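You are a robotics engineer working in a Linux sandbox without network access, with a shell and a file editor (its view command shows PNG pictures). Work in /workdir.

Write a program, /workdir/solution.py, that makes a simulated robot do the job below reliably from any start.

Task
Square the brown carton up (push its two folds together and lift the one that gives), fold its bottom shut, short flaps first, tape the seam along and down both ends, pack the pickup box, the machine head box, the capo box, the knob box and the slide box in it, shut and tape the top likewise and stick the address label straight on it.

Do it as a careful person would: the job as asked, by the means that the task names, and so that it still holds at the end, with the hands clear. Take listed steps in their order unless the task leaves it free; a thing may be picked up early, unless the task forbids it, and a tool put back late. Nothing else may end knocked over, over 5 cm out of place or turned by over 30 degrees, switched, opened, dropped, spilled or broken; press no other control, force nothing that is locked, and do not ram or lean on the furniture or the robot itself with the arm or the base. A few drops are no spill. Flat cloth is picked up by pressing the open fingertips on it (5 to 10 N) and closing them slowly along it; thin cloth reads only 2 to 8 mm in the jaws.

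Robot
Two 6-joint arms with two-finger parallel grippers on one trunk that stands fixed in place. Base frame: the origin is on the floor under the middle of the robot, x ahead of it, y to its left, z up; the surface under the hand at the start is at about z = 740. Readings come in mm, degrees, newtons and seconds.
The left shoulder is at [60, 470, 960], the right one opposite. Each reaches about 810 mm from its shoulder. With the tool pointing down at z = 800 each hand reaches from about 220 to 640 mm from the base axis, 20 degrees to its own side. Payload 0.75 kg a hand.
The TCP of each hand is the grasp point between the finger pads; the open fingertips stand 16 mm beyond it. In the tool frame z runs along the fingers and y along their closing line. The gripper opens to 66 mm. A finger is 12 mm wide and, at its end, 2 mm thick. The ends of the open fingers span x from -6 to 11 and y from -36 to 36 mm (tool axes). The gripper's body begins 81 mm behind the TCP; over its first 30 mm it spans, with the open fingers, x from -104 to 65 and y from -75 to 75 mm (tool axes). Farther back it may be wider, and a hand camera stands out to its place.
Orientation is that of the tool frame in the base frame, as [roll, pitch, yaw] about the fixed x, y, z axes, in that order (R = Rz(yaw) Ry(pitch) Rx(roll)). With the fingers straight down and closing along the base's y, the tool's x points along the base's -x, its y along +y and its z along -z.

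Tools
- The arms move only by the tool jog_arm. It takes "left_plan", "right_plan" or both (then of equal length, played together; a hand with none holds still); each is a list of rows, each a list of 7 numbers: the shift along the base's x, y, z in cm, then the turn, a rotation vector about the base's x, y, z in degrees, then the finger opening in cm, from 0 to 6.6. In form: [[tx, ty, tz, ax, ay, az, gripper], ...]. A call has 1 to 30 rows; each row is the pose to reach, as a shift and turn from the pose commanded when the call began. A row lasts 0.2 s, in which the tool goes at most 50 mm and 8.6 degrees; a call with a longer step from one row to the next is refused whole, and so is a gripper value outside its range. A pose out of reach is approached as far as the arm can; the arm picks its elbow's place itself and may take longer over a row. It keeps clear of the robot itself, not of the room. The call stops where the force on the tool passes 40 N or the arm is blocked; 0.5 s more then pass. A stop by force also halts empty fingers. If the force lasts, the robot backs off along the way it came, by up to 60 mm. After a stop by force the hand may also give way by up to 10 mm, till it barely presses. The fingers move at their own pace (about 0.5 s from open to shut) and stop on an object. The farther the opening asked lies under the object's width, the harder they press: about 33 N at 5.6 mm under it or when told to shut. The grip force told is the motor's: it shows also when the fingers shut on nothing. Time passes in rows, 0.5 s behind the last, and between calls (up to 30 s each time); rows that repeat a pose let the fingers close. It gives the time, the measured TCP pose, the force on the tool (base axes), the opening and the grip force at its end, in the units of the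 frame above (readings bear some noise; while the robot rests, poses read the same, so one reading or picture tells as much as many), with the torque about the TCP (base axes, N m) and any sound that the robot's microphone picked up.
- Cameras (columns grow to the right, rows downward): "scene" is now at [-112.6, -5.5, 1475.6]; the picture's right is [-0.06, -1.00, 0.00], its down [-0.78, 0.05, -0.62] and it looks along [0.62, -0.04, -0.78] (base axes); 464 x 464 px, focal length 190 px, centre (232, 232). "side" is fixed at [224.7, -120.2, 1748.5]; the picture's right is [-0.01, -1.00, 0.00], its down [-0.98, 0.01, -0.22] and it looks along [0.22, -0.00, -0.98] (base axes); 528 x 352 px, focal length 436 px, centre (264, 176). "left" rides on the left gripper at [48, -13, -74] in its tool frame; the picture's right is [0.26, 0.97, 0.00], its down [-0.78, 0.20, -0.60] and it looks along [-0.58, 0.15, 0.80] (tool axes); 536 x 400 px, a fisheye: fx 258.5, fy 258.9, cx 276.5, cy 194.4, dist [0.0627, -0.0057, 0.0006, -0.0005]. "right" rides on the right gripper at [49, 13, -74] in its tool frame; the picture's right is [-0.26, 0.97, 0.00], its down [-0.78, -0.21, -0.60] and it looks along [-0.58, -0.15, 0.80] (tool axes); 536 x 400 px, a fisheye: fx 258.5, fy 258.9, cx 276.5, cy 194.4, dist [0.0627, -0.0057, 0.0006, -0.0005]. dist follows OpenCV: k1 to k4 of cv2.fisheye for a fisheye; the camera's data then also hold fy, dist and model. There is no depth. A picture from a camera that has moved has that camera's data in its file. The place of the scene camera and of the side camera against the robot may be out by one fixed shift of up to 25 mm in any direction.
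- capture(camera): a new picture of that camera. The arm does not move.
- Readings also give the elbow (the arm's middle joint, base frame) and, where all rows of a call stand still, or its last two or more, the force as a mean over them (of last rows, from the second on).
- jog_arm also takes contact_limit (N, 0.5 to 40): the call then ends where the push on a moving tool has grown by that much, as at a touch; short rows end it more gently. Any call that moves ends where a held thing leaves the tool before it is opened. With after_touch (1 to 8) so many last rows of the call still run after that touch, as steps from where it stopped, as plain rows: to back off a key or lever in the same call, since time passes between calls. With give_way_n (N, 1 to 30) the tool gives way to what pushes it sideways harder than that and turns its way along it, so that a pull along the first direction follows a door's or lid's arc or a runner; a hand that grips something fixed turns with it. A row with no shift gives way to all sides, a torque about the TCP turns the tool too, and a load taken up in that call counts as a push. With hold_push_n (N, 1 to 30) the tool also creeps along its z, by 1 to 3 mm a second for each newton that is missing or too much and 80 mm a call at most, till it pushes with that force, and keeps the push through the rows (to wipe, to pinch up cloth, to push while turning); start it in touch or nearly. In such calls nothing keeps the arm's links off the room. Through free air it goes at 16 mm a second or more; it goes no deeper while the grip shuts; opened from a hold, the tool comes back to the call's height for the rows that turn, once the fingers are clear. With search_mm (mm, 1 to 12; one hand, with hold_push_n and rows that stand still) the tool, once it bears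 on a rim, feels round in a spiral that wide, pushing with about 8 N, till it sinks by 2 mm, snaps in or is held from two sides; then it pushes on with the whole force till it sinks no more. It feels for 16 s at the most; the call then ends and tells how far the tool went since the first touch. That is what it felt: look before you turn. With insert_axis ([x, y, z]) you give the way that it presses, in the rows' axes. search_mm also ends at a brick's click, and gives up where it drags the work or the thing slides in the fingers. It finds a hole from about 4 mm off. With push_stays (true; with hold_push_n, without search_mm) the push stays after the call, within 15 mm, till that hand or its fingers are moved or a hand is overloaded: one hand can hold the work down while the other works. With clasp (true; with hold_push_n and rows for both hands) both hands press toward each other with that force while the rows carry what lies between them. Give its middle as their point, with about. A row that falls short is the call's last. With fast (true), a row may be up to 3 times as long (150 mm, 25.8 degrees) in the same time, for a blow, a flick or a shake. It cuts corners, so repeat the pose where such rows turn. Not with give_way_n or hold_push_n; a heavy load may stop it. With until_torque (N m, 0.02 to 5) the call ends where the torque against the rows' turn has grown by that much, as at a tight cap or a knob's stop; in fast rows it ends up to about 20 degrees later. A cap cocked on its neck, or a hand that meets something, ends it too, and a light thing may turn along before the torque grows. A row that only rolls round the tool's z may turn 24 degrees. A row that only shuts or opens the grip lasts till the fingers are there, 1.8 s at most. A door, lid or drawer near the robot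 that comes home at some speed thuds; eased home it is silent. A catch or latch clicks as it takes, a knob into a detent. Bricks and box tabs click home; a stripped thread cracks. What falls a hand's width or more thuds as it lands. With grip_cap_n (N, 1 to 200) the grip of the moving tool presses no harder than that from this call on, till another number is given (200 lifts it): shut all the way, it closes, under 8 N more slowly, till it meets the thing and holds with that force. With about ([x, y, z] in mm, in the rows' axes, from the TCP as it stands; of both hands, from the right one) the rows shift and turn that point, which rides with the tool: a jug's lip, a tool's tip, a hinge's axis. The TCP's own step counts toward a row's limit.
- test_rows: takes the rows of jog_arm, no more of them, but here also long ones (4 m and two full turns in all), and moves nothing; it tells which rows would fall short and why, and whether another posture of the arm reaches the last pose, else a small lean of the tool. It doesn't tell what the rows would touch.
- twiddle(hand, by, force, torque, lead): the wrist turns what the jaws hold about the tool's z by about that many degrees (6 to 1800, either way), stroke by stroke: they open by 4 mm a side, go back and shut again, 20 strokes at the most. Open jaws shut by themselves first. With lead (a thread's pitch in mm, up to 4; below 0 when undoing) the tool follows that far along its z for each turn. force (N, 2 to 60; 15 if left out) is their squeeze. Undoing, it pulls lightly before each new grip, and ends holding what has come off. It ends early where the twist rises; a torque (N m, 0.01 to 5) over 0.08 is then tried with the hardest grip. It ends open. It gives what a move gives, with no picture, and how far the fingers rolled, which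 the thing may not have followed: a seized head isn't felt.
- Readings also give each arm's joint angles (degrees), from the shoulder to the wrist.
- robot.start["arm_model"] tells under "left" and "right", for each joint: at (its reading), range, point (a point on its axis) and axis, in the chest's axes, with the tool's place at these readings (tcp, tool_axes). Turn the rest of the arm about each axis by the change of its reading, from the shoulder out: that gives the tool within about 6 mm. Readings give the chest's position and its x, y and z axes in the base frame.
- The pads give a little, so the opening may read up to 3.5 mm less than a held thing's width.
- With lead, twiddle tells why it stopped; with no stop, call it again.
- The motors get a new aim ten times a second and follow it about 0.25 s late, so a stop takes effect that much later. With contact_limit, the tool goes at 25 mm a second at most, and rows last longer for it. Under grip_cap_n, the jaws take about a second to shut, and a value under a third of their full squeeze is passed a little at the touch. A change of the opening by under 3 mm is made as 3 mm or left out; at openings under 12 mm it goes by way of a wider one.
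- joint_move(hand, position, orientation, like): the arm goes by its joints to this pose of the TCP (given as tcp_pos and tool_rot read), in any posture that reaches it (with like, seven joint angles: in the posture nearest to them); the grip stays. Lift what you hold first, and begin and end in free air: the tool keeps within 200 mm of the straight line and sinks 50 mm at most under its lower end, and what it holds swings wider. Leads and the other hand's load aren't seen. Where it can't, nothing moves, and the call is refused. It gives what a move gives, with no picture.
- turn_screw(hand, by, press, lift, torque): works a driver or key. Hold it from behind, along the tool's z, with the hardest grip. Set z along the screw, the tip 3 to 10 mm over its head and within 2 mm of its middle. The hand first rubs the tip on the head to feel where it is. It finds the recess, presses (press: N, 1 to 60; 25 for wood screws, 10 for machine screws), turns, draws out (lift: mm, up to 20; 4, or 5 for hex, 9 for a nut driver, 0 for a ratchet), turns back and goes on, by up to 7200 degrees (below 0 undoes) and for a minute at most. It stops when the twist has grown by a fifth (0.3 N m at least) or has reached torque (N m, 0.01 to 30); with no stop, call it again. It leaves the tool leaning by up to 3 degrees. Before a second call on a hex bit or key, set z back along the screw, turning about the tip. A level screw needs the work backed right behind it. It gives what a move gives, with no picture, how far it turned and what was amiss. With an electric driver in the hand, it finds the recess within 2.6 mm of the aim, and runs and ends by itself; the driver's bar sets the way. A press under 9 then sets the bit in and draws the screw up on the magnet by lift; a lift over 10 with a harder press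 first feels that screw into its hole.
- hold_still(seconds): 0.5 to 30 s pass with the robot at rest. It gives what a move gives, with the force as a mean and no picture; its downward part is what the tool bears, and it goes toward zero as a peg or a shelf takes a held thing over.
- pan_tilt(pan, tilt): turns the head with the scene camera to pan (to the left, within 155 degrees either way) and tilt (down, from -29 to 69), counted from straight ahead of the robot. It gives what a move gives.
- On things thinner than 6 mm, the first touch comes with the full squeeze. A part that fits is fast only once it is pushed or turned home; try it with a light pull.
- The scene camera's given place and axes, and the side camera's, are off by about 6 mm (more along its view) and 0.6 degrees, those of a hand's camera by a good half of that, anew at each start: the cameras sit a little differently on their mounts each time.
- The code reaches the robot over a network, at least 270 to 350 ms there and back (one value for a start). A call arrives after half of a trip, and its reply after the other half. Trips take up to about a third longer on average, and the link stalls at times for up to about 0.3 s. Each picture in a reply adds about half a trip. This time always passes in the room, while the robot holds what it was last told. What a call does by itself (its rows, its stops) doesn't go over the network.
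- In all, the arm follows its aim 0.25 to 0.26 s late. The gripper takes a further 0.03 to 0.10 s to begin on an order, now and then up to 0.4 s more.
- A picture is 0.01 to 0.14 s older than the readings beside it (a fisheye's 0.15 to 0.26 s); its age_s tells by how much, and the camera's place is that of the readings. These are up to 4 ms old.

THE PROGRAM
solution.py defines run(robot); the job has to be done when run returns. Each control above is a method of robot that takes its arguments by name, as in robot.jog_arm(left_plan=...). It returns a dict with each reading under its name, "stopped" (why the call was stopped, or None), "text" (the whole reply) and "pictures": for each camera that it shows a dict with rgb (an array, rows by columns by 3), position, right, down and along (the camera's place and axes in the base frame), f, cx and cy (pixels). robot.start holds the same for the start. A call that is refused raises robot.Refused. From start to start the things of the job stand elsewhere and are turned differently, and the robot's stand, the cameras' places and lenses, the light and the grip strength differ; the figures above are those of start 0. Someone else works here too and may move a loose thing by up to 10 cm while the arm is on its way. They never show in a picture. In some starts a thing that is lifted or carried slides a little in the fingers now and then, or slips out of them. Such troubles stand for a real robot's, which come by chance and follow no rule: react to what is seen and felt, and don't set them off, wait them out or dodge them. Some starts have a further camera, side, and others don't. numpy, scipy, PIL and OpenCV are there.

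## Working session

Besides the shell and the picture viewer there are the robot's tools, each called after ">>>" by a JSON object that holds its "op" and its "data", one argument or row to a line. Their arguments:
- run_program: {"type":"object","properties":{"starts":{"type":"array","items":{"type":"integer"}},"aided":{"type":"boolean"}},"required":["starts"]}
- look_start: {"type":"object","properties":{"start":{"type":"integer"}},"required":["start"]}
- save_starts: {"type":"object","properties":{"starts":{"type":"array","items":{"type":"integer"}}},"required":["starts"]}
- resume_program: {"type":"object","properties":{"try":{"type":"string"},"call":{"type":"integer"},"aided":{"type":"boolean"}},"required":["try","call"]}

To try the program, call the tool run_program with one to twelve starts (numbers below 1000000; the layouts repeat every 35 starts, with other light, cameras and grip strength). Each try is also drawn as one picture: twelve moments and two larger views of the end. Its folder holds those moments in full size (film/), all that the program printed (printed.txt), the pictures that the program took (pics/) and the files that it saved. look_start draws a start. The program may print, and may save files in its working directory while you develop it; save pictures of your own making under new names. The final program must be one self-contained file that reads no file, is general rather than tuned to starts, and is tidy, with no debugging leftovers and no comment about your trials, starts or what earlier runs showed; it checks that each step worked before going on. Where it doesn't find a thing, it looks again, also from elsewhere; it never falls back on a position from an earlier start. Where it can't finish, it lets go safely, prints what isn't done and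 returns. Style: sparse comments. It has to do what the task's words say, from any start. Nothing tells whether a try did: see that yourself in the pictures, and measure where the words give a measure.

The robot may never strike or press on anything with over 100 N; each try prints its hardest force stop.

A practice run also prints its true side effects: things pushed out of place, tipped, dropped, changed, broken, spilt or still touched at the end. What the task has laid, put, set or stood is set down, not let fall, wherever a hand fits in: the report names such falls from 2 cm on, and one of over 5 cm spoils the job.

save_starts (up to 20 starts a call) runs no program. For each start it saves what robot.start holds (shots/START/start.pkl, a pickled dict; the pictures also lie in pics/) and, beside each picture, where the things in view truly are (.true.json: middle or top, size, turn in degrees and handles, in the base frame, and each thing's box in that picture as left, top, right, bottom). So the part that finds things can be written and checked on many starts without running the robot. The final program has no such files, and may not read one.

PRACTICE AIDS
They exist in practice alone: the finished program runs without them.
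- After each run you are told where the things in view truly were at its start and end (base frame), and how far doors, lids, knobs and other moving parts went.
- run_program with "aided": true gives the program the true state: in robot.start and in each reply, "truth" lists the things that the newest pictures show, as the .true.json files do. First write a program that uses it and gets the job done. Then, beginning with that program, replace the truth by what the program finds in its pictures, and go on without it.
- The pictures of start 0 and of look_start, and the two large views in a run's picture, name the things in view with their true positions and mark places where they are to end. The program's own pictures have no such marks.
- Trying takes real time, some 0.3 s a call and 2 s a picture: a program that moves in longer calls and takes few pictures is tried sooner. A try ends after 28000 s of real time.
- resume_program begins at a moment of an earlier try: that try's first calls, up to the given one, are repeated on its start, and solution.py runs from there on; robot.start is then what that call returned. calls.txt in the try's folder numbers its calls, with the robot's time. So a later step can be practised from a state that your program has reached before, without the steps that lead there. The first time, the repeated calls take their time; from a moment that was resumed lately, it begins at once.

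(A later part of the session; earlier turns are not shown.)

```bash
cd /workdir/dev; cat things.py plans.py
```

```text
# ---------------------------------------------------------------- the things

LONG, WIDE, HIGH, FLAP, CARD = 122.0, 82.0, 101.0, 81.0, 3.3
INNER = V(120, 80)
BOXES = {"pickup box": V(88, 52, 38), "machine head box": V(96, 52, 32), "capo box": V(78, 42, 26),
         "knob box": V(56, 40, 28), "slide box": V(72, 32, 32)}
LABEL, FEEDER = V(114, 76, 0), V(118, 120, 75)
ROLL, ROLLER, HANDLE = V(34.5, 8, 0), V(141, -50, 0), V(-52, -18.4, 0)
# Where both hands can work on the standing carton, and the heights of its rim when it is bottom up and upright.
WORK, BOTTOM_UP, UPRIGHT = place(378, -182, TABLE, -52), HIGH + FLAP, HIGH + CARD / 2
INWARD = (EX, -EX, EY, -EY)


def cuboid(size):
    ring = np.array([(1, 1, 1), (1, -1, 1), (-1, -1, 1), (-1, 1, 1)])
    return np.array([np.roll(ring, k, 1) * side for k in range(3) for side in (1, -1)]) * np.divide(size, 2)


def drum(centre, radius, height):
    stave = cuboid((2 * radius, 0.4 * radius, height))[:4]
    return np.vstack([place(*centre, yaw) @ stave for yaw in np.arange(8) * 22.5])


def edge_points(faces, count=6):
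    """Points round each face, and the directions of the edges that they lie on."""
    along = (np.roll(faces, -1, 1) - faces)[:, :, None] / count + np.zeros((count, 1))
    return (faces[:, :, None] + along * (np.arange(count)[:, None] + 0.5)).reshape(-1, 3), along.reshape(-1, 3)


class Carton:
    """Lying, its frame is on the table under the lowest wall and its open end is toward -y.
    Standing, its frame is in the middle of the upper rim. The flaps are those of the open end."""

    def __init__(self, frame, standing=False, skew=90.0, flaps=(0, 0, 0, 0), floored=False):
        self.frame, self.standing, self.skew, self.floored = frame, standing, skew, floored
        self.flaps = np.array(flaps, float)

    def but(self, **state):
        return Carton(**{**vars(self), **state})

    @property
    def rim(self):
        if self.standing:
            return self.frame
        return self.frame @ Pose((INNER[1] * cosd(self.skew), -HIGH / 2, CARD + INNER[1] * sind(self.skew)), Rx(90))

    def faces(self):
        """Walls and flaps as rectangles, in the base frame."""
        across = INNER[1] * V(cosd(self.skew), sind(self.skew), 0)
        corner = lambda i, j: EX * INNER[0] * i + across * j
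        hinges = [(corner(-1, 1), corner(-1, -1)), (corner(1, -1), corner(1, 1)),
                  (corner(-1, -1), corner(1, -1)), (corner(1, 1), corner(-1, 1))]
        faces = []
        for k, (a, b) in enumerate(hinges):
            inward, drop = np.cross(EZ, unit(b - a)), EZ * (4 if k < 2 else 0)
            a, b = a - inward * CARD / 2, b - inward * CARD / 2
            faces.append([a - drop, b - drop, b + drop - EZ * HIGH, a + drop - EZ * HIGH])
            for base, up, angle in ((-drop, EZ, self.flaps[k]), (drop - EZ * HIGH, -EZ, 90 * self.floored)):
                out = FLAP * (up * cosd(angle) + inward * sind(angle))
                c, d = a + base + unit(b - a) * 3, b + base - unit(b - a) * 3
                faces.append([c, d, d + out, c + out])
        return self.rim @ np.array(faces)

    def skin(self):
        faces = self.faces()
        normal = np.cross(faces[:, 1] - faces[:, 0], faces[:, 2] - faces[:, 1])[:, None]
        normal *= CARD / 2 / np.linalg.norm(normal, axis=2, keepdims=True)
        return np.vstack([faces + normal, faces - normal])

    def sweep(self, way, skip=0):
        """Points all over the carton as it goes along with a way's poses."""
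        points = way[0].inv() @ edge_points(self.faces())[0]
        return np.vstack([pose @ points for pose in dense(way, 40, 15)[skip:]])

    def block(self):
        points = self.frame.inv() @ self.faces().reshape(-1, 3)
        low, high = points.min(0), points.max(0)
        return self.frame @ Pose((low + high) / 2), high - low + 4


def on_flap(k, angle, radius, along=0.0, off=5.0):
    """A point over the outer face of a flap, in the rim's frame."""
    inward = INWARD[k]
    hinge = -inward * LONG - EZ * 4 + EY * along if k < 2 else -inward * WIDE + EX * along
    return hinge + radius * (EZ * cosd(angle) + inward * sind(angle)) + off * (EZ * sind(angle) - inward * cosd(angle))


def gun_at(x, z, tilt):
    """The tape gun with its roller at a place over the seam, in the rim's frame."""
    R = np.stack([-EZ, EX, -EY], 1) @ Rz(-tilt)
    return Pose(V(x, 0, z) - R @ ROLLER, R)


# ---------------------------------------------------------------- plans: ways to do a move, each a list of legs

def inside(frame, plans):
    return [[[frame @ pose for pose in leg] for leg in plan] for plan in plans]


def around(pose, xs, ys, turns):
    """Places near a pose, as (cost, pose)."""
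    return [(np.hypot(x, y) / 3 + abs(yaw), place(*(pose.p + V(x, y, 0)), pose.yaw + yaw)) for x, y, yaw in product(xs, ys, turns)]


def stop_plans(flat):
    """Shut fingers stand on the table against the carton's left fold."""
    def plan(y, lean, head, roll):
        at = lambda s, z, lean: resting(V(s - LONG, y, z), pointing(head, lean, roll), 0)
        return [[at(-16, 70, lean), at(-16, 14, lean)], [at(-16, -6, lean), at(7, -6, lean)], [at(4, -5, 41)],
                [at(-25, 15, 38), at(-25, 75, 38)]]
    return inside(flat, [plan(y, lean, head, roll) for y, lean in ((-8, 32), (-8, 41), (-22, 41))
                         for head in (0, 12, 24, -12, -24) for roll in (90, -90)])


def prise_plans(flat, squeeze):
    """Open fingers push the right fold in and lift it."""
    def plan(lean):
        at = lambda x, z: resting(V(x, 0, z), pointing(180, lean), 66)
        end = LONG + 2 * WIDE
        arc = lambda skew, more: at(LONG + 2 * WIDE * cosd(skew) - more, 2 * WIDE * sind(skew) - 6)
        return [[at(end + 16, 70), at(end + 16, 14)], [at(end + 16, -4), at(end - 18, -4)],
                [at(end - squeeze + 8, 12), at(end - squeeze, 26), arc(18, squeeze), arc(30, squeeze - 12), arc(42, 20)],
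                [arc(skew, 14) for skew in (56, 70, 85)], [arc(60, 0), arc(40, -10), arc(30, -40)]]
    return inside(flat, [plan(lean) for lean in (49, 45, 53)])


def cradle_plans(tube, skew):
    """Open fingers take the upper right edge, bring it upright and bear down on it."""
    def plan(head, roll):
        def at(angle, deep, down=0.0):
            R = pointing(180 + head, min(55, 90 - angle / 2), roll)
            return tip(V(LONG + 163 * cosd(angle), 0, CARD + 163 * sind(angle) - down) + R[:, 2] * deep, R)
        arc = [at(angle, 24, max(0, angle - 50) * 0.15) for angle in np.linspace(min(skew + 8, 88), 90, 5)]
        return [[at(skew, -30) + EZ * 50, at(skew, -25)], [at(skew, 15), *arc], [arc[-1] + V(6, 0, -12)],
                [arc[-1] + V(x, 0, z) for x, z in ((12, 1), (24, 13), (66, 44))]]
    return inside(tube, [plan(head, roll) for head in (0, 8, -8) for roll in (90, -90)])


def crease_plans(tube):
    """Shut fingers fold the left short flap in, which then keeps the tube square. They slide down it, which steadies the tube."""
    def plan(head, lean):
        R = pointing(head, lean)
        at = lambda a, r=55, z=92: tip(V(-LONG + r * sind(a) - 7 * cosd(a), 4 - HIGH / 2 - r * cosd(a) - 7 * sind(a), z), R)
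        fold = [at(-15), at(10), at(35), at(60, 57, 88), at(80, 62, 80), at(105, 66, 70)]
        return [[at(-25) + V(-35, 0, 60), at(-25) - EX * 15], fold, [at(80, 62, 80), at(40), at(5), at(-25) + V(-35, 0, 60)]]
    return inside(tube, [plan(head, lean) for lean in (68, 64, 60) for head in (55, 48, 63)])


def swing_way(carton, goal, swerve=np.zeros(3)):
    """The carton's middle on its way, just clear of the table, till its rim is at a goal."""
    start, end = (rim @ Pose((0, 0, -HIGH / 2)) for rim in (carton.rim, goal))
    corners = start.inv() @ carton.faces().reshape(-1, 3)
    level = lambda pose: Pose(V(*pose.p[:2], TABLE + 17 - (corners @ pose.R[2]).min()) + swerve, pose.R)
    return [start, start + EZ * 25, *(level(start.toward(end, t)) for t in (0.25, 0.5, 0.75)), end + EZ * 24, end + EZ * 10, end]


def swing_plans(carton, goal, swerve=np.zeros(3)):
    """Pinch the carton's upper or far long flap and carry it by that."""
    start, *carry, end = swing_way(carton, goal, swerve)

    def plan(slant, side, pitch):
        hold = Pose((WIDE * cosd(carton.skew), WIDE * sind(carton.skew), HIGH / 2 + 50),
                    axes(V(-sind(slant), 0, -cosd(slant)), y=EY * side))
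        grip = start @ hold.turned(-EX * pitch, hold.p)
        return [[grip @ Pose((0, 0, -62 / cosd(slant / 1.3)))], [grip], [pose @ hold for pose in carry], [end @ hold],
                [end @ (hold + EZ * 75)]]
    return [plan(slant * side, side, pitch) for pitch in (0, 10) for slant in (0, 18, 30, -16) for side in (1, -1)]


def short_flap_plans(rim, last=95):
    """The upper of two open fingers folds the left short flap."""
    def plan(lean, roll):
        at = lambda a: finger(on_flap(0, a, 66 * cosd(lean) - 1, 20, 3), pointing(0, lean, roll), EZ)
        return [[at(-20) + EZ * 70, at(-20)], [at(a) for a in (0, 20, 40, 60, 78, last)], [at(60), at(20) + V(-30, 0, 25)]]
    return inside(rim, [plan(lean, roll) for lean in (42, 38, 34) for roll in (90, -90)])


def wedge_plans(rim):
    """Open fingers fold the right short flap, then hold both down from the gap between them."""
    def plan(head, y):
        R = pointing(head, 0)
        at = lambda a: tip(on_flap(1, a, 66, y, 3) - EX * 34, R)
        return [[at(-24) + EZ * 45, at(-24)], [at(a) for a in (0, 20, 40, 60, 75, 90)],
                [tip(V(x, y, z), R) for x, z in ((12, -11), (-14, -13), (-3, -27))]]
    return inside(rim, [plan(head, 44) for head in (90, -90)])


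def near_flap_plans(rim, angle):
    """One of two open fingers folds the near long flap and bears down on it."""
    def plan(head, lean):
        at = lambda a, r, roll: finger(on_flap(2, a, r, -80), Rx(roll) @ pointing(head, lean), EY)
        fold = [at(*key) for key in ((0, 66, 0), (20, 69, 5), (40, 71, 10), (60, 71, 15), (75, 69, 20), (90, 66, 24))]
        return [[at(angle - 28, 64, 0) + V(-45, 0, 25), at(angle - 28, 64, 0)], fold + [fold[-1] - EZ * 17],
                [fold[-1] + V(0, -15, 75)]]
    return inside(rim, [plan(head, lean) for head in (0, -10, 10, -20) for lean in (45, 38, 52)])


def far_flap_plans(rim, angle):
    """Shut fingers draw the far long flap down."""
    def plan(head, lean):
        R = pointing(head, lean, head - 90)
        at = lambda a: tip(on_flap(3, a, 62, -60, 6), R)
        return [[tip(V(-30, 110 - angle, 100), R), at(angle - 30)], [at(a) for a in (0, 20, 40, 60, 75, 90)] + [at(90) - EZ * 10],
                [at(70), at(35) + EZ * 20, tip(V(20, 70, 110), R)]]
    return inside(rim, [plan(head, lean) for head, lean in ((130, 25), (125, 30), (120, 35), (145, 25), (160, 30))])


def span_plans(rim):
    """Open fingers press both long flaps down across the seam."""
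    def plan(head, lean, roll):
        at = lambda z: tip(V(-30, 0, z), pointing(head, lean, roll))
        return [[at(100), at(72)], [at(30), at(-25)], [at(45)]]
    return inside(rim, [plan(head, lean, roll) for roll in (0, 180) for lean in (45, 38, 52) for head in (0, -10, 10)])


def steady_plans(rim):
    """Fingertips bear on the carton's top beside the gun's way."""
    def plan(x, head, lean, roll):
        at = lambda z: tip(V(x, 60, z), pointing(head, lean, roll))
        return [[at(45)], [at(-10)], [at(-26)], [at(60)]]
    return inside(rim, [plan(x, head, lean, roll) for roll in (0, 180, 90, -90) for x in (-60, -30, -90)
                        for head in (-50, -35, -65) for lean in (50, 42, 57)])


def tape_plans(rim, hold):
    """The roller goes up the right end wall, along the seam and down the left one, the gun tilted as far as may be."""
    def plan(tilt):
        legs = [[(165, 45, 15), (165, -52, 15), (140, -52, 15)], [(96, -52, 15), (96, -34, 15)],
                [(96, -5, 15), (116, 4, 15), (124, 14, 15), (121, 22, 15), (111, 21, 15), (106, 3, 15), (32, 3, 12)],
                [(-40, 3, -12), (-100, 3, -38), (-122, 3, tilt + 7), (-141, 2, tilt + 5), (-132, -1, tilt), (-122, -1, tilt)],
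                [(-112, -4, tilt), (-110, -18, tilt), (-107, -38, tilt)], [(-150, -40, tilt + 5), (-180, 0, -30), (-190, 85, 0)]]
        return [[gun_at(*key) @ hold for key in leg] for leg in legs]
    return inside(rim, [plan(tilt) for tilt in (-67, -63, -58, -52)])


def clasp_way(start, end, quarter):
    """The point between the hands, as they move the carton and turn it by a quarter or not at all."""
    high = TABLE + 166
    heights = [start.p[2] + 18, high - 8, high, high, high, high - 25, end.p[2] + 15] if quarter else [start.p[2] + 8] * 7
    return [Pose(V(*(start.p + (end.p - start.p) * t)[:2], z), Rz(start.yaw + wrap(end.yaw - start.yaw) * t) @ Rx(-quarter * t))
            for t, z in zip((0, 0, 0.1, 0.3, 0.5, 0.7, 0.9, 1, 1), (start.p[2], *heights, end.p[2]))]


def clasp_plans(arm, start, end, quarter):
    """One hand's part in moving the carton between two hands that press on its end walls."""
    first, *carry, last = clasp_way(start, end, quarter)

    def plan(slant, bias, roll):
        up = Rx(bias + quarter / 2) @ EZ
        R = axes(EX * arm.side * cosd(slant) - up * sind(slant), x=-up) @ Rz(roll)
        hand = lambda off: tip(-EX * arm.side * (LONG + 2 + off + 3 * sind(slant)), R)
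        return [[first @ hand(30) + EZ * 40, first @ hand(18)], [first @ hand(-6)], [pose @ hand(-6) for pose in carry],
                [last @ hand(-6)], [last @ hand(25), last @ hand(50) + EZ * 30]]
    return [plan(slant, bias, roll) for bias in (0, 15, -15, 28, -28) for slant in ((46, 52) if quarter else (40, 32, 25))
            for roll in (90, -90)]


def spread_plans(arm, rim, angle):
    """Each hand bends one long flap outward from within."""
    k, heads, leans = (3, (0, -12, 12), (33, 38, 28)) if arm.side > 0 else (2, (90, 105, 120), (22, 30, 15))

    def plan(head, lean, roll):
        at = lambda a: tip(on_flap(k, a, 66, -20, -4), pointing(head, lean, roll))
        return [[at(angle + 13) + EZ * 60, at(angle + 13)], [at(a) for a in (-2, -16, -30, -45)], [at(-25), at(-8) + EZ * 45]]
    return inside(rim, [plan(head, lean, roll) for roll in (0, 180, 90, -90) for lean in leans for head in heads
                        if roll != 180 or k == 2])


def drag_plans(arm, start, end, xs):
    """Fingertips press on the flat carton and take it along."""
    way = [start.toward(end, t) for t in (0.25, 0.5, 0.75, 1)]

    def plan(spot, head, lean, roll):
        R = pointing(heading((start @ spot + end @ spot) / 2 - arm.shoulder) + head, lean, roll)
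        at = lambda frame, z: tip(frame @ spot + EZ * z, R)
        lag = 7 * unit(end @ spot - start @ spot + EZ * 1e-6)
        return [[at(start, 75), at(start, 13)], [at(frame, 13) + lag for frame in way], [at(end, 0), at(end, 75)]]
    return [plan(V(x, y, 9), head, lean, roll) for y in (0, 40) for x in xs
            for lean in (8, 16, 24, 33, 42, 49) for head in (0, 30, -30) for roll in (0, 180)]


def box_holds(size, packing=False):
    """Ways to take a box across its width, the plainest first, as the tool in the box's frame."""
    most = min(16, size[0] / 2 - 18)
    if packing:
        keys = [(lean, 180, -most) for lean in (0, 10, 18)]
    else:
        keys = [(lean, roll, 8 * sind(lean)) for lean in (0, 14, 28, 40) for roll in (0, 180)]
        keys += [(lean, roll, x) for lean in (0, 20) for roll in (0, 180) for x in (most, -most)]
        keys += [(40, 0, -most / 2), (45, 0, -most / 2), (45, 180, -most / 2), (50, 0, -most / 2), (48, 0, 16 - size[0] / 2)]
    return [place(0, 0, 0, end) @ tip(V(x, 0, size[2] / 2 - 17), pointing(0, lean, roll))
            for lean, roll, x in keys for end in (0, 180)]


def rake_plans(arm, box, size, out):
    """Shut fingers hook behind a far box and draw it against a direction, best by the end that turns it toward the arm."""
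    x, y, _ = box.R.T @ out

    def plan(hook, head, lean):
        R = pointing(heading(box.p - arm.shoulder) + head, lean)
        at = lambda ahead, z: tip(box @ V(*hook, size[2] / 2 + z) + out * ahead, R)
        return [[at(24, 75), at(24, 20)], [at(24, -8)], [at(-44, -8)], [at(-38, 70)]]
    hooks = [(end * np.sign(x) * (size[0] / 2 - 11), np.sign(y) * size[1] / 2) for end in (-1, 0, 1) if abs(y) > 0.5]
    hooks += [(np.sign(x) * size[0] / 2, 0)] * int(abs(x) > 0.5)
    return [plan(hook, head, lean) for hook in hooks for lean in (42, 47, 51, 35, 29, 23) for head in (0, 12, -12, 30)]


def over(tool, height, tilt):
    """A pose above another; a tilt on the way keeps the wrist from passing through its straight."""
    return tool.turned(unit(np.cross(EZ, tool.R[:, 2])) * tilt * height / 150, tool.p) + EZ * height


def hoists(gun):
    """The gun tips head down as it rises, its head just over the table, so that its weight can't turn it in the fingers.
    A swing about the head keeps the wrist from passing through its straight."""
    head = V(152, -50, -29)
    return [[gun @ Pose(head + V(-back * draw, 0, z), Rz(swing * min(1, pitch / 22)) @ Ry(pitch)) @ Pose(-head)
             for pitch, back, z in ((0, 0, 4), (10, 0, 5), (22, 12, 5), (40, 40, 5), (60, 90, 5), (62, 110, 55))]
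            for swing, draw in ((12, 1), (24, 1), (36, 1), (0, 2.2), (24, 2.2), (-12, 1), (-28, 1))]


def gun_plans(gun):
    """Where the wrist can't roll as far as the handle asks, the fingers take it askew and turn it."""
    def plans(lean, tilt, skew):
        turned, hold = gun.turned(EZ * skew, gun @ HANDLE), Pose(HANDLE, pointing(0, lean, 180))
        return [[[over(turned @ hold, z, tilt) for z in (100, 50)], [turned @ hold + EZ * 2], [pose @ hold for pose in way]]
                for way in hoists(turned)]
    return sum((plans(lean, tilt, skew) for skew in (0, 8, -8, 16) for lean in (48, 44, 53) for tilt in (0, 20, -20)), [])


def label_holds():
    return [tip(V(17 - LABEL[0] / 2, 0, 0), pointing(0, 63, roll) @ Ry(skew))
            for skew in (0, 15, -15, 30, -30) for roll in (90, -90)]


def label_spot(rim, arm):
    """The label's place on the near long flap, turned as a hand brings it."""
    return rim @ place(0, -WIDE / 2, CARD / 2, 90 - 90 * arm.side)


def peel_plan(label, hold):
    at = lambda back, z: label @ (hold + V(-back, 0, z))
    return [[at(70, 50), at(40, 3)], [at(0, 3)], [at(10, 6), at(60, 20), at(105, 40), at(115, 130)]]


def lay_plan(spot, hold):
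    """The drooping label meets the carton with its free end first."""
    at = lambda ahead, z: spot @ (hold + V(ahead, 0, z))
    return [[at(27, 110), at(27, 80)], [at(27, 64), at(18, 50), at(8, 32), at(2, 16), at(0, 6)], [at(-18, 11), at(-50, 16), at(-90, 70)]]


def dab_plans(spot, xs):
    """Shut fingertips press the label down, a strip at a time; a wipe would drag the carton along."""
    def plan(head, lean, roll):
        at = lambda x, z: tip(V(x, 0, z), pointing(head, lean, roll))
        return [[at(xs[0] + 25, 70), at(xs[0], 25)], [at(x, z) for x in xs for z in (12, -8, 12)][:-1], [at(xs[-1], 70)]]
    return inside(spot, [plan(head, lean, roll) for head in (150, 180, 120) for lean in (30, 20, 40) for roll in (0, 90, -90)])
```

```bash
cd /workdir/dev; sed -n 1,440p job.py
```

```text
# ---------------------------------------------------------------- the job

GUN_BALLS = np.array([(*ROLL, 62), (*ROLLER, 30), (90, -30, 0, 35), (-130, -18, 0, 20)], float)
ON_SIDE = Pose((0, HIGH / 2 - 64, WIDE + 2))
ALONG_FINGERS = np.array([(0, 0, 16), (0, 0, -60)], float)
STACKS = (("machine head box", "capo box", "knob box"), ("pickup box", "slide box"))


def far_from(places, points, distance):
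    return np.all([np.linalg.norm(points - place, axis=1) > distance for place in places], axis=0)


class Job:
    def __init__(self, robot):
        self.rig = Rig(robot)
        self.left, self.right = self.rig.arms
        self.room, self.eyes = self.rig.room, Eyes(self.rig)
        self.hold = self.first_hold = self.gun_home = self.sticker = self.work = self.lying = self.flat = None
        self.packed, self.claims, self.awkward, self.skimming = {}, {}, False, -2.5
        self.barred, self.spoilt = [], []

    @property
    def carton(self):
        return self.eyes.carton

    def steps(self):
        return [("find the things", self.eyes.survey), ("make room", self.make_room), ("square the carton up", self.square),
                ("stand it bottom up", self.upend), ("fold the bottom shut", self.fold_shut), ("tape the bottom", self.tape),
                ("turn it on its side", self.turn_on_side), ("stand it upright", self.upend), ("spread the flaps", self.spread),
                ("pack the boxes", self.pack), ("fold the top shut", self.fold_shut), ("tape the top", self.tape),
                ("stick the label on", self.label)]

    def do(self, step):
        self.retry(lambda _: step() or True, 3, "a move keeps failing")

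    def let_go(self):
        """Set down what the hands hold, and take them away."""
        failures = (Trouble, self.rig.robot.Refused)
        with suppress(*failures):
            self.retry(self.return_gun, 2, "the tape gun isn't put back")
        for arm in self.rig.arms:
            with suppress(*failures):
                if arm.load:
                    self.rig.move({arm: arm.aim - EZ * (arm.aim.p[2] - TABLE - 15)}, step=5, contact_limit=10)
            arm.bear()
            self.rig.fingers(arm, max(30, min(66, arm.width + 20)))
        with suppress(*failures):
            self.draw_back()
            self.eyes.stand_back()

    # -- small means

    def retry(self, action, times, failure):
        """Repeat an action till it tells that its aim is reached."""
        for attempt in range(times):
            try:
                if action(attempt):
                    return
            except Mishap as mishap:
                print("trying again:", mishap)
                log('MISHAP', mishap)
                self.awkward = isinstance(mishap, Awkward)
                self.draw_back()
        raise Trouble(failure)

    def draw_back(self):
        for arm in self.rig.arms:
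            back, up = -arm.aim.R[:, 2] * 35, EZ * 65
            for shifts in ((back, back + up), (back + up,), (up,), (back,)):
                way = [arm.aim + shift for shift in shifts]
                if arm.aim.p[2] < 1020 and arm.follow(dense([arm.aim, *way])):
                    with suppress(Mishap):
                        self.rig.move({arm: way}, step=12)
                    break

    def together(self, ways, **options):
        """Both hands through their legs at once, whatever the legs' lengths."""
        count = max(map(len, ways.values()))
        self.rig.move({arm: [way[min(k, len(way) - 1)] for k in range(count)] for arm, way in ways.items()}, **options)

    def feel(self, poses, push):
        """Go down from some poses till each hand bears with some force on what lies there. Gives the further shifts."""
        idle, shifts = {arm: arm.force[2] for arm in poses}, {arm: np.zeros(3) for arm in poses}
        for _ in range(4 if DRY else 8):
            lacking = {arm: push - (arm.force[2] - idle[arm]) for arm in poses if arm.force[2] - idle[arm] < push - 2}
            if not lacking:
                break
            for arm in lacking:
                shifts[arm] = shifts[arm] - EZ * np.clip(lacking[arm] / 2.5, 2, 4)
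            self.rig.move({arm: poses[arm] + shifts[arm] for arm in lacking})
        return shifts

    def bear_on(self, arm, deepest, push):
        """Go on toward a pose in steps, till the hand bears down with some force."""
        for k, pose in enumerate(dense([arm.aim, deepest], 4)[1:]):
            # At first the joints' friction adds to the reading.
            if arm.force[2] < push or k < 2 and np.linalg.norm(arm.force) < push + 6:
                self.rig.move({arm: pose})

    def heard(self):
        return re.findall(r"rip|snap", " ".join(self.rig.sounds))

    # -- the small boxes

    def outline(self, pose, size, ends=0.0, sides=0.0):
        """Points all over a box's top, with margins."""
        return pose @ np.array([(x * (size[0] / 2 + ends), y * (size[1] / 2 + sides), size[2] / 2 - 8)
                                for x in np.linspace(-1, 1, 5) for y in np.linspace(-1, 1, 4)])

    def spots(self, name, centre, claimed=False):
        """Free places for a box on the table, the nearest to a point first."""
        size, free = self.eyes.sizes[name], self.eyes.free & ~np.asarray(claimed)
        blocks = [block for other, block in self.room.items() if other not in ("table", "stand", name)]
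        fingers = [(box, V(36, self.eyes.sizes[other][1] + 44, 80)) for other, box in self.eyes.boxes.items() if other != name]
        gaps, clear = gauge(blocks), gauge(blocks + fingers)
        inner = ndimage.binary_erosion(free, iterations=5) & ndimage.binary_erosion(self.eyes.top, iterations=8)
        grid = GRID[::3, ::3][inner[::3, ::3]] + EZ * (TABLE + size[2] / 2)
        grid = grid[(clear(dots(grid)) > size[1] / 2) & (grid[:, 0] < 620) & far_from(self.spoilt, grid, 25)]
        for point in sorted(grid, key=lambda p: np.linalg.norm(p[:2] - centre)):
            for spot in (place(*point, yaw) for yaw in range(0, 360, 30)):
                outline, gripped = self.outline(spot, size, 6, 6), self.outline(spot, size, -20, 20)
                if (charted(free, outline[None]).all() and min(clear(dots(outline)).min(), gaps(dots(gripped)).min()) > 3
                        and self.room.clutter.query(np.vstack([outline, gripped]) - EZ * 15)[0].min() > 18):
                    yield spot

    def reachable(self, arm, tool, name, limit=28, ignore=(), height=85):
        return bool(arm.postures(tool)) and self.rig.rate(arm, [tool + EZ * height, tool], ("table", name, *ignore))[0] < limit

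    def pickable(self, name, arm, box=None, limit=28, packing=False):
        """The holds by which an arm can take a box, those with room for the fingers first."""
        box, size = box or self.eyes.boxes[name], self.eyes.sizes[name]
        gaps = self.room.gauge(("table", name))
        rooms = [(gaps(finger_balls(box @ hold, min(66, size[1] + 24))).min(), hold) for hold in box_holds(size, packing)]
        for room, hold in sorted(rooms, key=lambda pair: (pair[0] < 3, pair[0] < 7)):
            tool = box @ hold
            barred = any(np.linalg.norm(tool @ ALONG_FINGERS - points, axis=1).max() < 7 for points in self.barred)
            if room > -4 and not barred and self.reachable(arm, tool, name, limit):
                yield hold

    def pick(self, name, arm, hold):
        """Grip a box. False where it lies otherwise than was thought."""
        size, box, rig = self.eyes.sizes[name], self.eyes.boxes[name], self.rig
        rig.begin(arm, [[[box @ hold + EZ * 85, box @ hold]]], min(66, size[1] + 24), ("table", name))
        for height, slack in ((32, 25), (0, 7)):
            rig.settle(arm)
            # A hold stays barred if the hand doesn't get there.
            self.barred.append(box @ hold @ ALONG_FINGERS)
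            seen = self.eyes.look_at_box(name, arm) or (box if height else None)
            if seen is None or max(seen.gap(box)) > slack or np.any(self.eyes.sizes[name] != size):
                self.draw_back()
                return False
            box = seen
            rig.move({arm: box @ hold + EZ * height}, step=16 if height else 8)
            self.barred.pop()
        if DRY: globals()["HELD"] = size[1]
        if not size[1] - 7 < rig.fingers(arm, 0) < size[1] + 6:
            rig.fingers(arm, 66)
            raise Mishap(f"the {name} isn't gripped")
        note(self, 'gripped ' + name, arm)
        del self.room[name]
        middle = hold.inv() @ (V(-1, 0, 1)[:, None] * EX * (size[0] - size[1]) / 2)
        arm.bear(0.1, np.column_stack([middle, [size[1] * 0.65] * 3]))
        return True

    def set_down(self, name, arm, hold, goal, ignore=()):
        rig, tool = self.rig, goal() @ hold
        above = 968 - tool.p[2] if ignore else 70
        rig.begin(arm, [[[tool + EZ * above, tool + EZ * 20]]], None, ("table", *BOXES, *ignore))
        rig.settle(arm)
        hold = self.eyes.box_in_hand(name, arm, hold)
        tool = goal(arm) @ hold
        rig.move({arm: [tool + EZ * above, tool + EZ * 22]}, step=12)
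        rig.settle(arm)
        note(self, 'over', arm)
        rig.move({arm: tool - EZ * 2}, step=5)
        note(self, 'down', arm)
        if arm.now.p[2] > tool.p[2] + 14:
            raise Mishap(f"the {name} doesn't go down")
        self.eyes.put_box(name, arm.now @ hold.inv())
        arm.bear()
        rig.fingers(arm, min(66, self.eyes.sizes[name][1] + 16))
        with suppress(Mishap):
            rig.move({arm: tool + EZ * above}, step=15)

    def carry(self, name, arm, hold, goal, ignore=()):
        """Take a box and set it down where goal() tells, or else back where it was. Tells whether it got there."""
        if not self.pick(name, arm, hold):
            return False
        size, origin, tries = self.eyes.sizes[name], self.eyes.boxes[name], 3 if ignore else 1
        for attempt in range(tries + 3):
            try:
                self.rig.move({arm: arm.aim + EZ * max(0, (845 if attempt == 0 else 968) - arm.aim.p[2])}, step=16)
                self.set_down(name, arm, hold, *((goal, ignore) if attempt < tries else (lambda *_: origin,)))
                return attempt < tries
            except Mishap as mishap:
                print("trying again:", mishap)
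                log('CARRY', mishap, arm.width)
                if self.rig.fingers(arm, 0) < size[1] - 9:
                    arm.bear()
                    self.eyes.put_box(name, arm.now @ hold.inv())
                    raise Mishap(f"the {name} has slipped out") from None
                self.spoilt += [goal().p] * (attempt == 0 and not ignore)
        raise Trouble(f"the {name} can't be set down")

    def relocate(self, name, centre, claimed=False, suits=None):
        """Move a box to a free place on the table with whichever arm can."""
        suits = suits or (lambda spot: any(self.pickable(name, self.left, spot, 16)))
        for arm in self.rig.arms:
            holds = list(islice(self.pickable(name, arm), 6))
            for spot in islice(self.spots(name, centre, claimed), 400) if holds else ():
                hold = next((hold for hold in holds if self.reachable(arm, spot @ hold, name, 22)), None)
                if hold and suits(spot):
                    log('relocate', name, arm.name, self.eyes.boxes[name].p, spot.p, spot.yaw)
                    self.eyes.stand_back(self.rig.other(arm))
                    self.carry(name, arm, hold, lambda *_: spot)
                    return True
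        return False

    def rake(self, name):
        """Draw a box nearer that neither hand can take, clear of the other boxes if that can be done."""
        box, size, rig, ignore = self.eyes.boxes[name], self.eyes.sizes[name], self.rig, ("table", name)
        for shoved, swerve, arm in product(((), BOXES), (0, 30, -30, 55, -55), rig.arms):
            out = Rz(swerve) @ unit((box.p - arm.shoulder) * V(1, 1, 0))
            ahead = self.outline(box - out * 55, size)
            if self.room.gauge((*ignore, *shoved))(dots(ahead)).min() < 0 or not charted(self.eyes.top, ahead[None] - EX * 25).all():
                continue
            plans = [plan for plan in rake_plans(arm, box, size, out) if far_from(self.spoilt, plan[1][0].p[None], 14)]
            plan = rig.choose(arm, plans, ignore)[1]
            if plan:
                log('rake', name, arm.name, swerve, len(shoved), plan[1][0].p)
                self.eyes.stand_back(rig.other(arm))
                rig.begin(arm, [plan], 66, ignore)
                seen = self.eyes.look_at_box(name, arm)
                if seen and seen.gap(box)[0] < 12:
                    self.spoilt.append(plan[1][0].p)
                    near, down, pull, leave = rig.begin(arm, [[[pose + (seen.p - box.p) for pose in leg] for leg in plan]], 0, ignore)
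                    rig.move({arm: near[1]})
                    rig.settle(arm)
                    rig.move({arm: down + pull + leave}, step=6)
                    self.eyes.put_box(name, seen - out * 48)
                return True
        return False

    def clear(self, views=None):
        """Bring the boxes off the parts of the table that are claimed, and within the left hand's reach."""
        claimed = np.any(list(self.claims.values()), axis=0)
        covered = lambda name: charted(claimed, self.outline(self.eyes.boxes[name], self.eyes.sizes[name])[None]).sum()

        def step(attempt):
            self.eyes.look_at_boxes(None if attempt else views)
            far = [name for name in self.eyes.boxes if "flat" in self.claims and not any(self.pickable(name, self.left))]
            names = sorted((name for name in self.eyes.boxes if covered(name) or name in far), key=covered)
            log('in the way', names, [(n, self.eyes.boxes[n].p, round(self.eyes.boxes[n].yaw)) for n in far])
            return not (any(self.relocate(name, V(380, 260), claimed) for name in names)
                        or any(self.relocate(name, V(300, 20)) for name in far)
                        or any(self.rake(name) for name in far))
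        self.retry(step, 24, "the boxes are in the carton's way")

    # -- making room

    def site(self, name, spots, sweep, tasks):
        """Claim the best of some places for a stage of the work. The places come as (cost, pose);
        sweep(pose) gives the points that the carton passes, tasks(pose) what the arms are to do."""
        ignore = ("table", "carton", *BOXES)
        gaps, best = self.room.gauge(ignore + ("stand",)), (np.inf, None, None)
        for cost, spot in sorted(spots, key=lambda pair: pair[0]):
            if cost >= best[0]:
                break
            shapes = [dots(sweep(spot))]
            gap = gaps(shapes[0]).min()
            cost += max(0, 30 - gap) + 5 * max(0, 14 - gap)
            for arm, plans in tasks(spot):
                if cost < best[0]:
                    more, _, path = self.rig.choose(arm, plans, ignore)
                    cost += more
                    shapes += [np.vstack([arm.balls(q) for q in path])] if path else []
            best = min(best, (cost, spot, shapes), key=lambda b: b[0])
        if best[1] is None:
            raise Trouble("there is no room to work on the carton")
        log('site', name, round(best[0]), best[1].p, round(best[1].yaw), round(gaps(best[2][0]).min()))
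        ring = np.array([Rz(a) @ EX for a in range(0, 360, 30)])
        low = [balls[balls[:, 2] - balls[:, 3] < TABLE + 52] for balls in best[2]]
        self.claims[name] = np.any([patch((balls[:, None, :3] + ring * (balls[:, None, 3:] + 20)).reshape(-1, 3))
                                    for balls in low if len(balls)], axis=0)
        return best[1]

    def lay_out(self):
        """Choose where the carton is to stand, to lie on its side and to be opened."""
        left, right, now = self.left, self.right, self.carton.frame

        def standing(spot):
            low, high = spot + EZ * UPRIGHT, spot + EZ * BOTTOM_UP
            yield from ((left, short_flap_plans(rim)) for rim in (low, high))
            yield from ((left, near_flap_plans(low, -18)), (left, span_plans(low)), (left, steady_plans(low)))
            yield from ((right, far_flap_plans(low, -18)), (right, wedge_plans(low)))
            yield from ((arm, spread_plans(arm, low, 0)) for arm in (left, right))
        self.work = self.site("standing", around(WORK, (0, -12), (0, -15, -30), (0, -5)),
                              lambda spot: Carton(spot + EZ * UPRIGHT, True, 90, (0, 0, -30, -30), True).sweep([spot, spot]), standing)

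        shut = Carton(self.work + EZ * BOTTOM_UP, True, 90, [90] * 4)
        upright, turning = self.work + EZ * UPRIGHT, lambda spot: (shut.frame - EZ * 64, spot @ ON_SIDE, 90)
        self.lying = self.site(
            "lying", around(place(452, -170, TABLE, -66), (0, -15, -30), (0, -15, -30, -45, -60), (0, 7, 14)),
            lambda spot: np.vstack([shut.sweep(clasp_way(*turning(spot))),
                                    Carton(spot, floored=True).sweep(swing_way(Carton(spot, floored=True), upright))]),
            lambda spot: [(arm, clasp_plans(arm, *turning(spot))) for arm in (left, right)]
            + [(right, swing_plans(Carton(spot, floored=True), upright))])

        corners = cuboid((408, 264, 0))[0] + EX * WIDE
        moved = lambda spot: np.linalg.norm(spot @ corners - now @ corners, axis=1).mean()
        spots = [place(x, y, TABLE, yaw) for x in range(350, 451, 20) for y in range(-310, 21, 15)
                 for yaw in {np.clip(now.yaw, -100, -76), -104, -96, -88, -76}]
        self.flat = self.site(
            "flat", [(0, now)] + [(4 + moved(spot) / 12, spot) for spot in spots],
            lambda spot: np.vstack([self.carton.sweep([now, spot], spot is not now),
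                                    Carton(spot).sweep(swing_way(Carton(spot), shut.frame))]),
            lambda spot: [(left, stop_plans(spot)), (right, prise_plans(spot, 44)), (left, crease_plans(spot)),
                          (right, swing_plans(Carton(spot, skew=86), shut.frame))]
            + [(left, drag_plans(left, now.toward(spot, 0.5), spot, (-70, -108)))] * int(now.gap(spot)[1] > 5))

    def make_room(self):
        self.eyes.look_at_carton()
        self.lay_out()
        self.clear()

        def step(attempt):
            now = self.find_carton().frame
            gap, twist = now.gap(self.flat)
            if gap < 12 + 3 * attempt and twist < 5 + attempt:
                return True
            self.drag(now, self.flat, twist > 4 + attempt)
        self.retry(step, 7, "the flat carton doesn't slide")

    def drag(self, start, goal, turning):
        rig, ignore = self.rig, ("table", "carton")
        goal = start.toward(goal, min(1, 35 / max(start.gap(goal)[1], 1)))
        plans = {self.left: drag_plans(self.left, start, goal, (-70, -108)), self.right: drag_plans(self.right, start, goal, (190, 150))}
        if not turning or any(rig.choose(arm, plans[arm], ignore)[1] is None for arm in plans):
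            middle = V(WIDE, 0, 0)
            goal = start + (goal @ middle - start @ middle)
            plans = {self.right: drag_plans(self.right, start, goal, [WIDE])}
        legs = {arm: rig.begin(arm, plans[arm], 40, ignore) for arm in plans}
        rig.move({arm: legs[arm][0] for arm in legs}, step=15)
        deeper = self.feel({arm: legs[arm][0][-1] for arm in legs}, 11)
        note(self, 'drag1', *legs)
        rig.move({arm: [pose + deeper[arm] for pose in legs[arm][1]] for arm in legs}, step=8)
        note(self, 'drag2', *legs)
        rig.move({arm: legs[arm][2] for arm in legs}, step=12)
        self.eyes.expect(frame=goal, skew=2)

    # -- squaring up

    def square(self):
        def step(attempt):
            skew = self.find_carton().skew
            if skew > 82 - max(0, attempt - 1):
                return True
            if 7 < skew < 22:
                # Half open, it would tip up whole, so it is pressed flat again.
                self.drag(self.carton.frame, self.flat, False)
            stop = self.set_stop()
            if skew < 22:
                self.prise(stop, attempt)
            self.crease(stop)
        self.retry(step, 9, "the carton doesn't square up")

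    def approach(self, arm, plans, grip):
        """Go to the start of some plans, look at the carton from there and correct the start."""
        self.rig.begin(arm, plans(self.carton), grip, ("table", "carton"))
        self.rig.settle(arm)
        return self.rig.begin(arm, plans(self.eyes.look_at_carton()), grip, ("table", "carton"))

    def skim(self, arm, near, down, ahead, height):
        """Fingers that are pressed along the table jam, so they feel for it and then go at a height over it."""
        self.rig.move({arm: near}, step=12)
        self.rig.settle(arm)
        self.rig.move({arm: down}, step=4)
        clear = EZ * (np.clip(arm.now.p[2] - down.p[2], 0, 11) + height)
        note(self, 'felt', arm)
        self.rig.move({arm: [down + clear, ahead + clear]}, step=4)

    def set_stop(self):
        near, (down, ahead), (upright,), leave = self.approach(self.left, lambda tube: stop_plans(tube.frame), 0)
        ahead = ahead if self.carton.skew < 22 else upright
        self.skim(self.left, near[1], down, ahead, 3)
        self.rig.move({self.left: ahead}, step=4)
        note(self, 'stop', self.left)
        return upright, leave

    def prise(self, stop, attempt):
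        rig, left, right = self.rig, self.left, self.right
        near, touch, lift, swing, leave = self.approach(right, lambda tube: prise_plans(tube.frame, 44 + 4 * min(attempt, 3)), 66)
        # The next time, the fingers go higher if they jam now, and else lower.
        height, self.skimming = self.skimming, min(self.skimming + 1.5, 1)
        self.skim(right, near[1], *touch, height)
        self.skimming = max(height - 2, -4.5)
        note(self, 'touch', left, right)
        rig.move({right: lift}, step=4)
        note(self, 'lifted', left, right)
        if (right.now.p - right.aim.p) @ self.carton.frame.R[:, 0] > 30:
            rig.move({right: lift[::-1] + [near[1]]}, step=10)
            raise Mishap("the fold doesn't lift")
        self.together({left: [stop[0]], right: swing}, step=8)
        note(self, 'swung', left, right)
        self.eyes.expect(skew=30)
        rig.move({right: leave + [leave[-1] + EZ * 40]}, step=10)

    def crease(self, stop):
        rig, left, right = self.rig, self.left, self.right
        near, cradle, (firm,), leave = self.approach(right, lambda tube: cradle_plans(tube.frame, tube.skew), 45)
        if self.carton.skew < 20:
            raise Mishap("the carton has fallen flat")
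        rig.move({right: near[1]}, step=12)
        rig.settle(right)
        rig.move({right: cradle}, step=6)
        note(self, 'arc', left, right)
        self.bear_on(right, firm, 19)
        note(self, 'cradled', left, right)
        rig.move({left: stop[1]}, step=10)
        self.eyes.expect(skew=90)
        near, fold, back = self.approach(left, lambda tube: crease_plans(tube.frame), 0)
        if abs(self.carton.skew - 90) < 12:
            self.bear_on(right, firm + self.carton.frame.R[:, 0] * np.clip(2.5 * (self.carton.skew - 91), -10, 10), 27)
            note(self, 'firm', right)
            rig.move({left: near + fold}, step=8)
            note(self, 'creased', left, right)
            rig.move({left: back}, step=12)
            self.eyes.expect(skew=85, flaps=(48, 0, 0, 0))
        rig.move({right: leave}, step=5)

    # -- turning it

    def swings(self, carton, goal):
        """Plans to carry the carton by a flap that keep it clear of what stands near, if there are any."""
        gaps = self.room.gauge(("table", "stand", "carton"))

        def cost(swerve):
            gap = gaps(dots(carton.sweep(swing_way(carton, goal, swerve), 2))).min()
```

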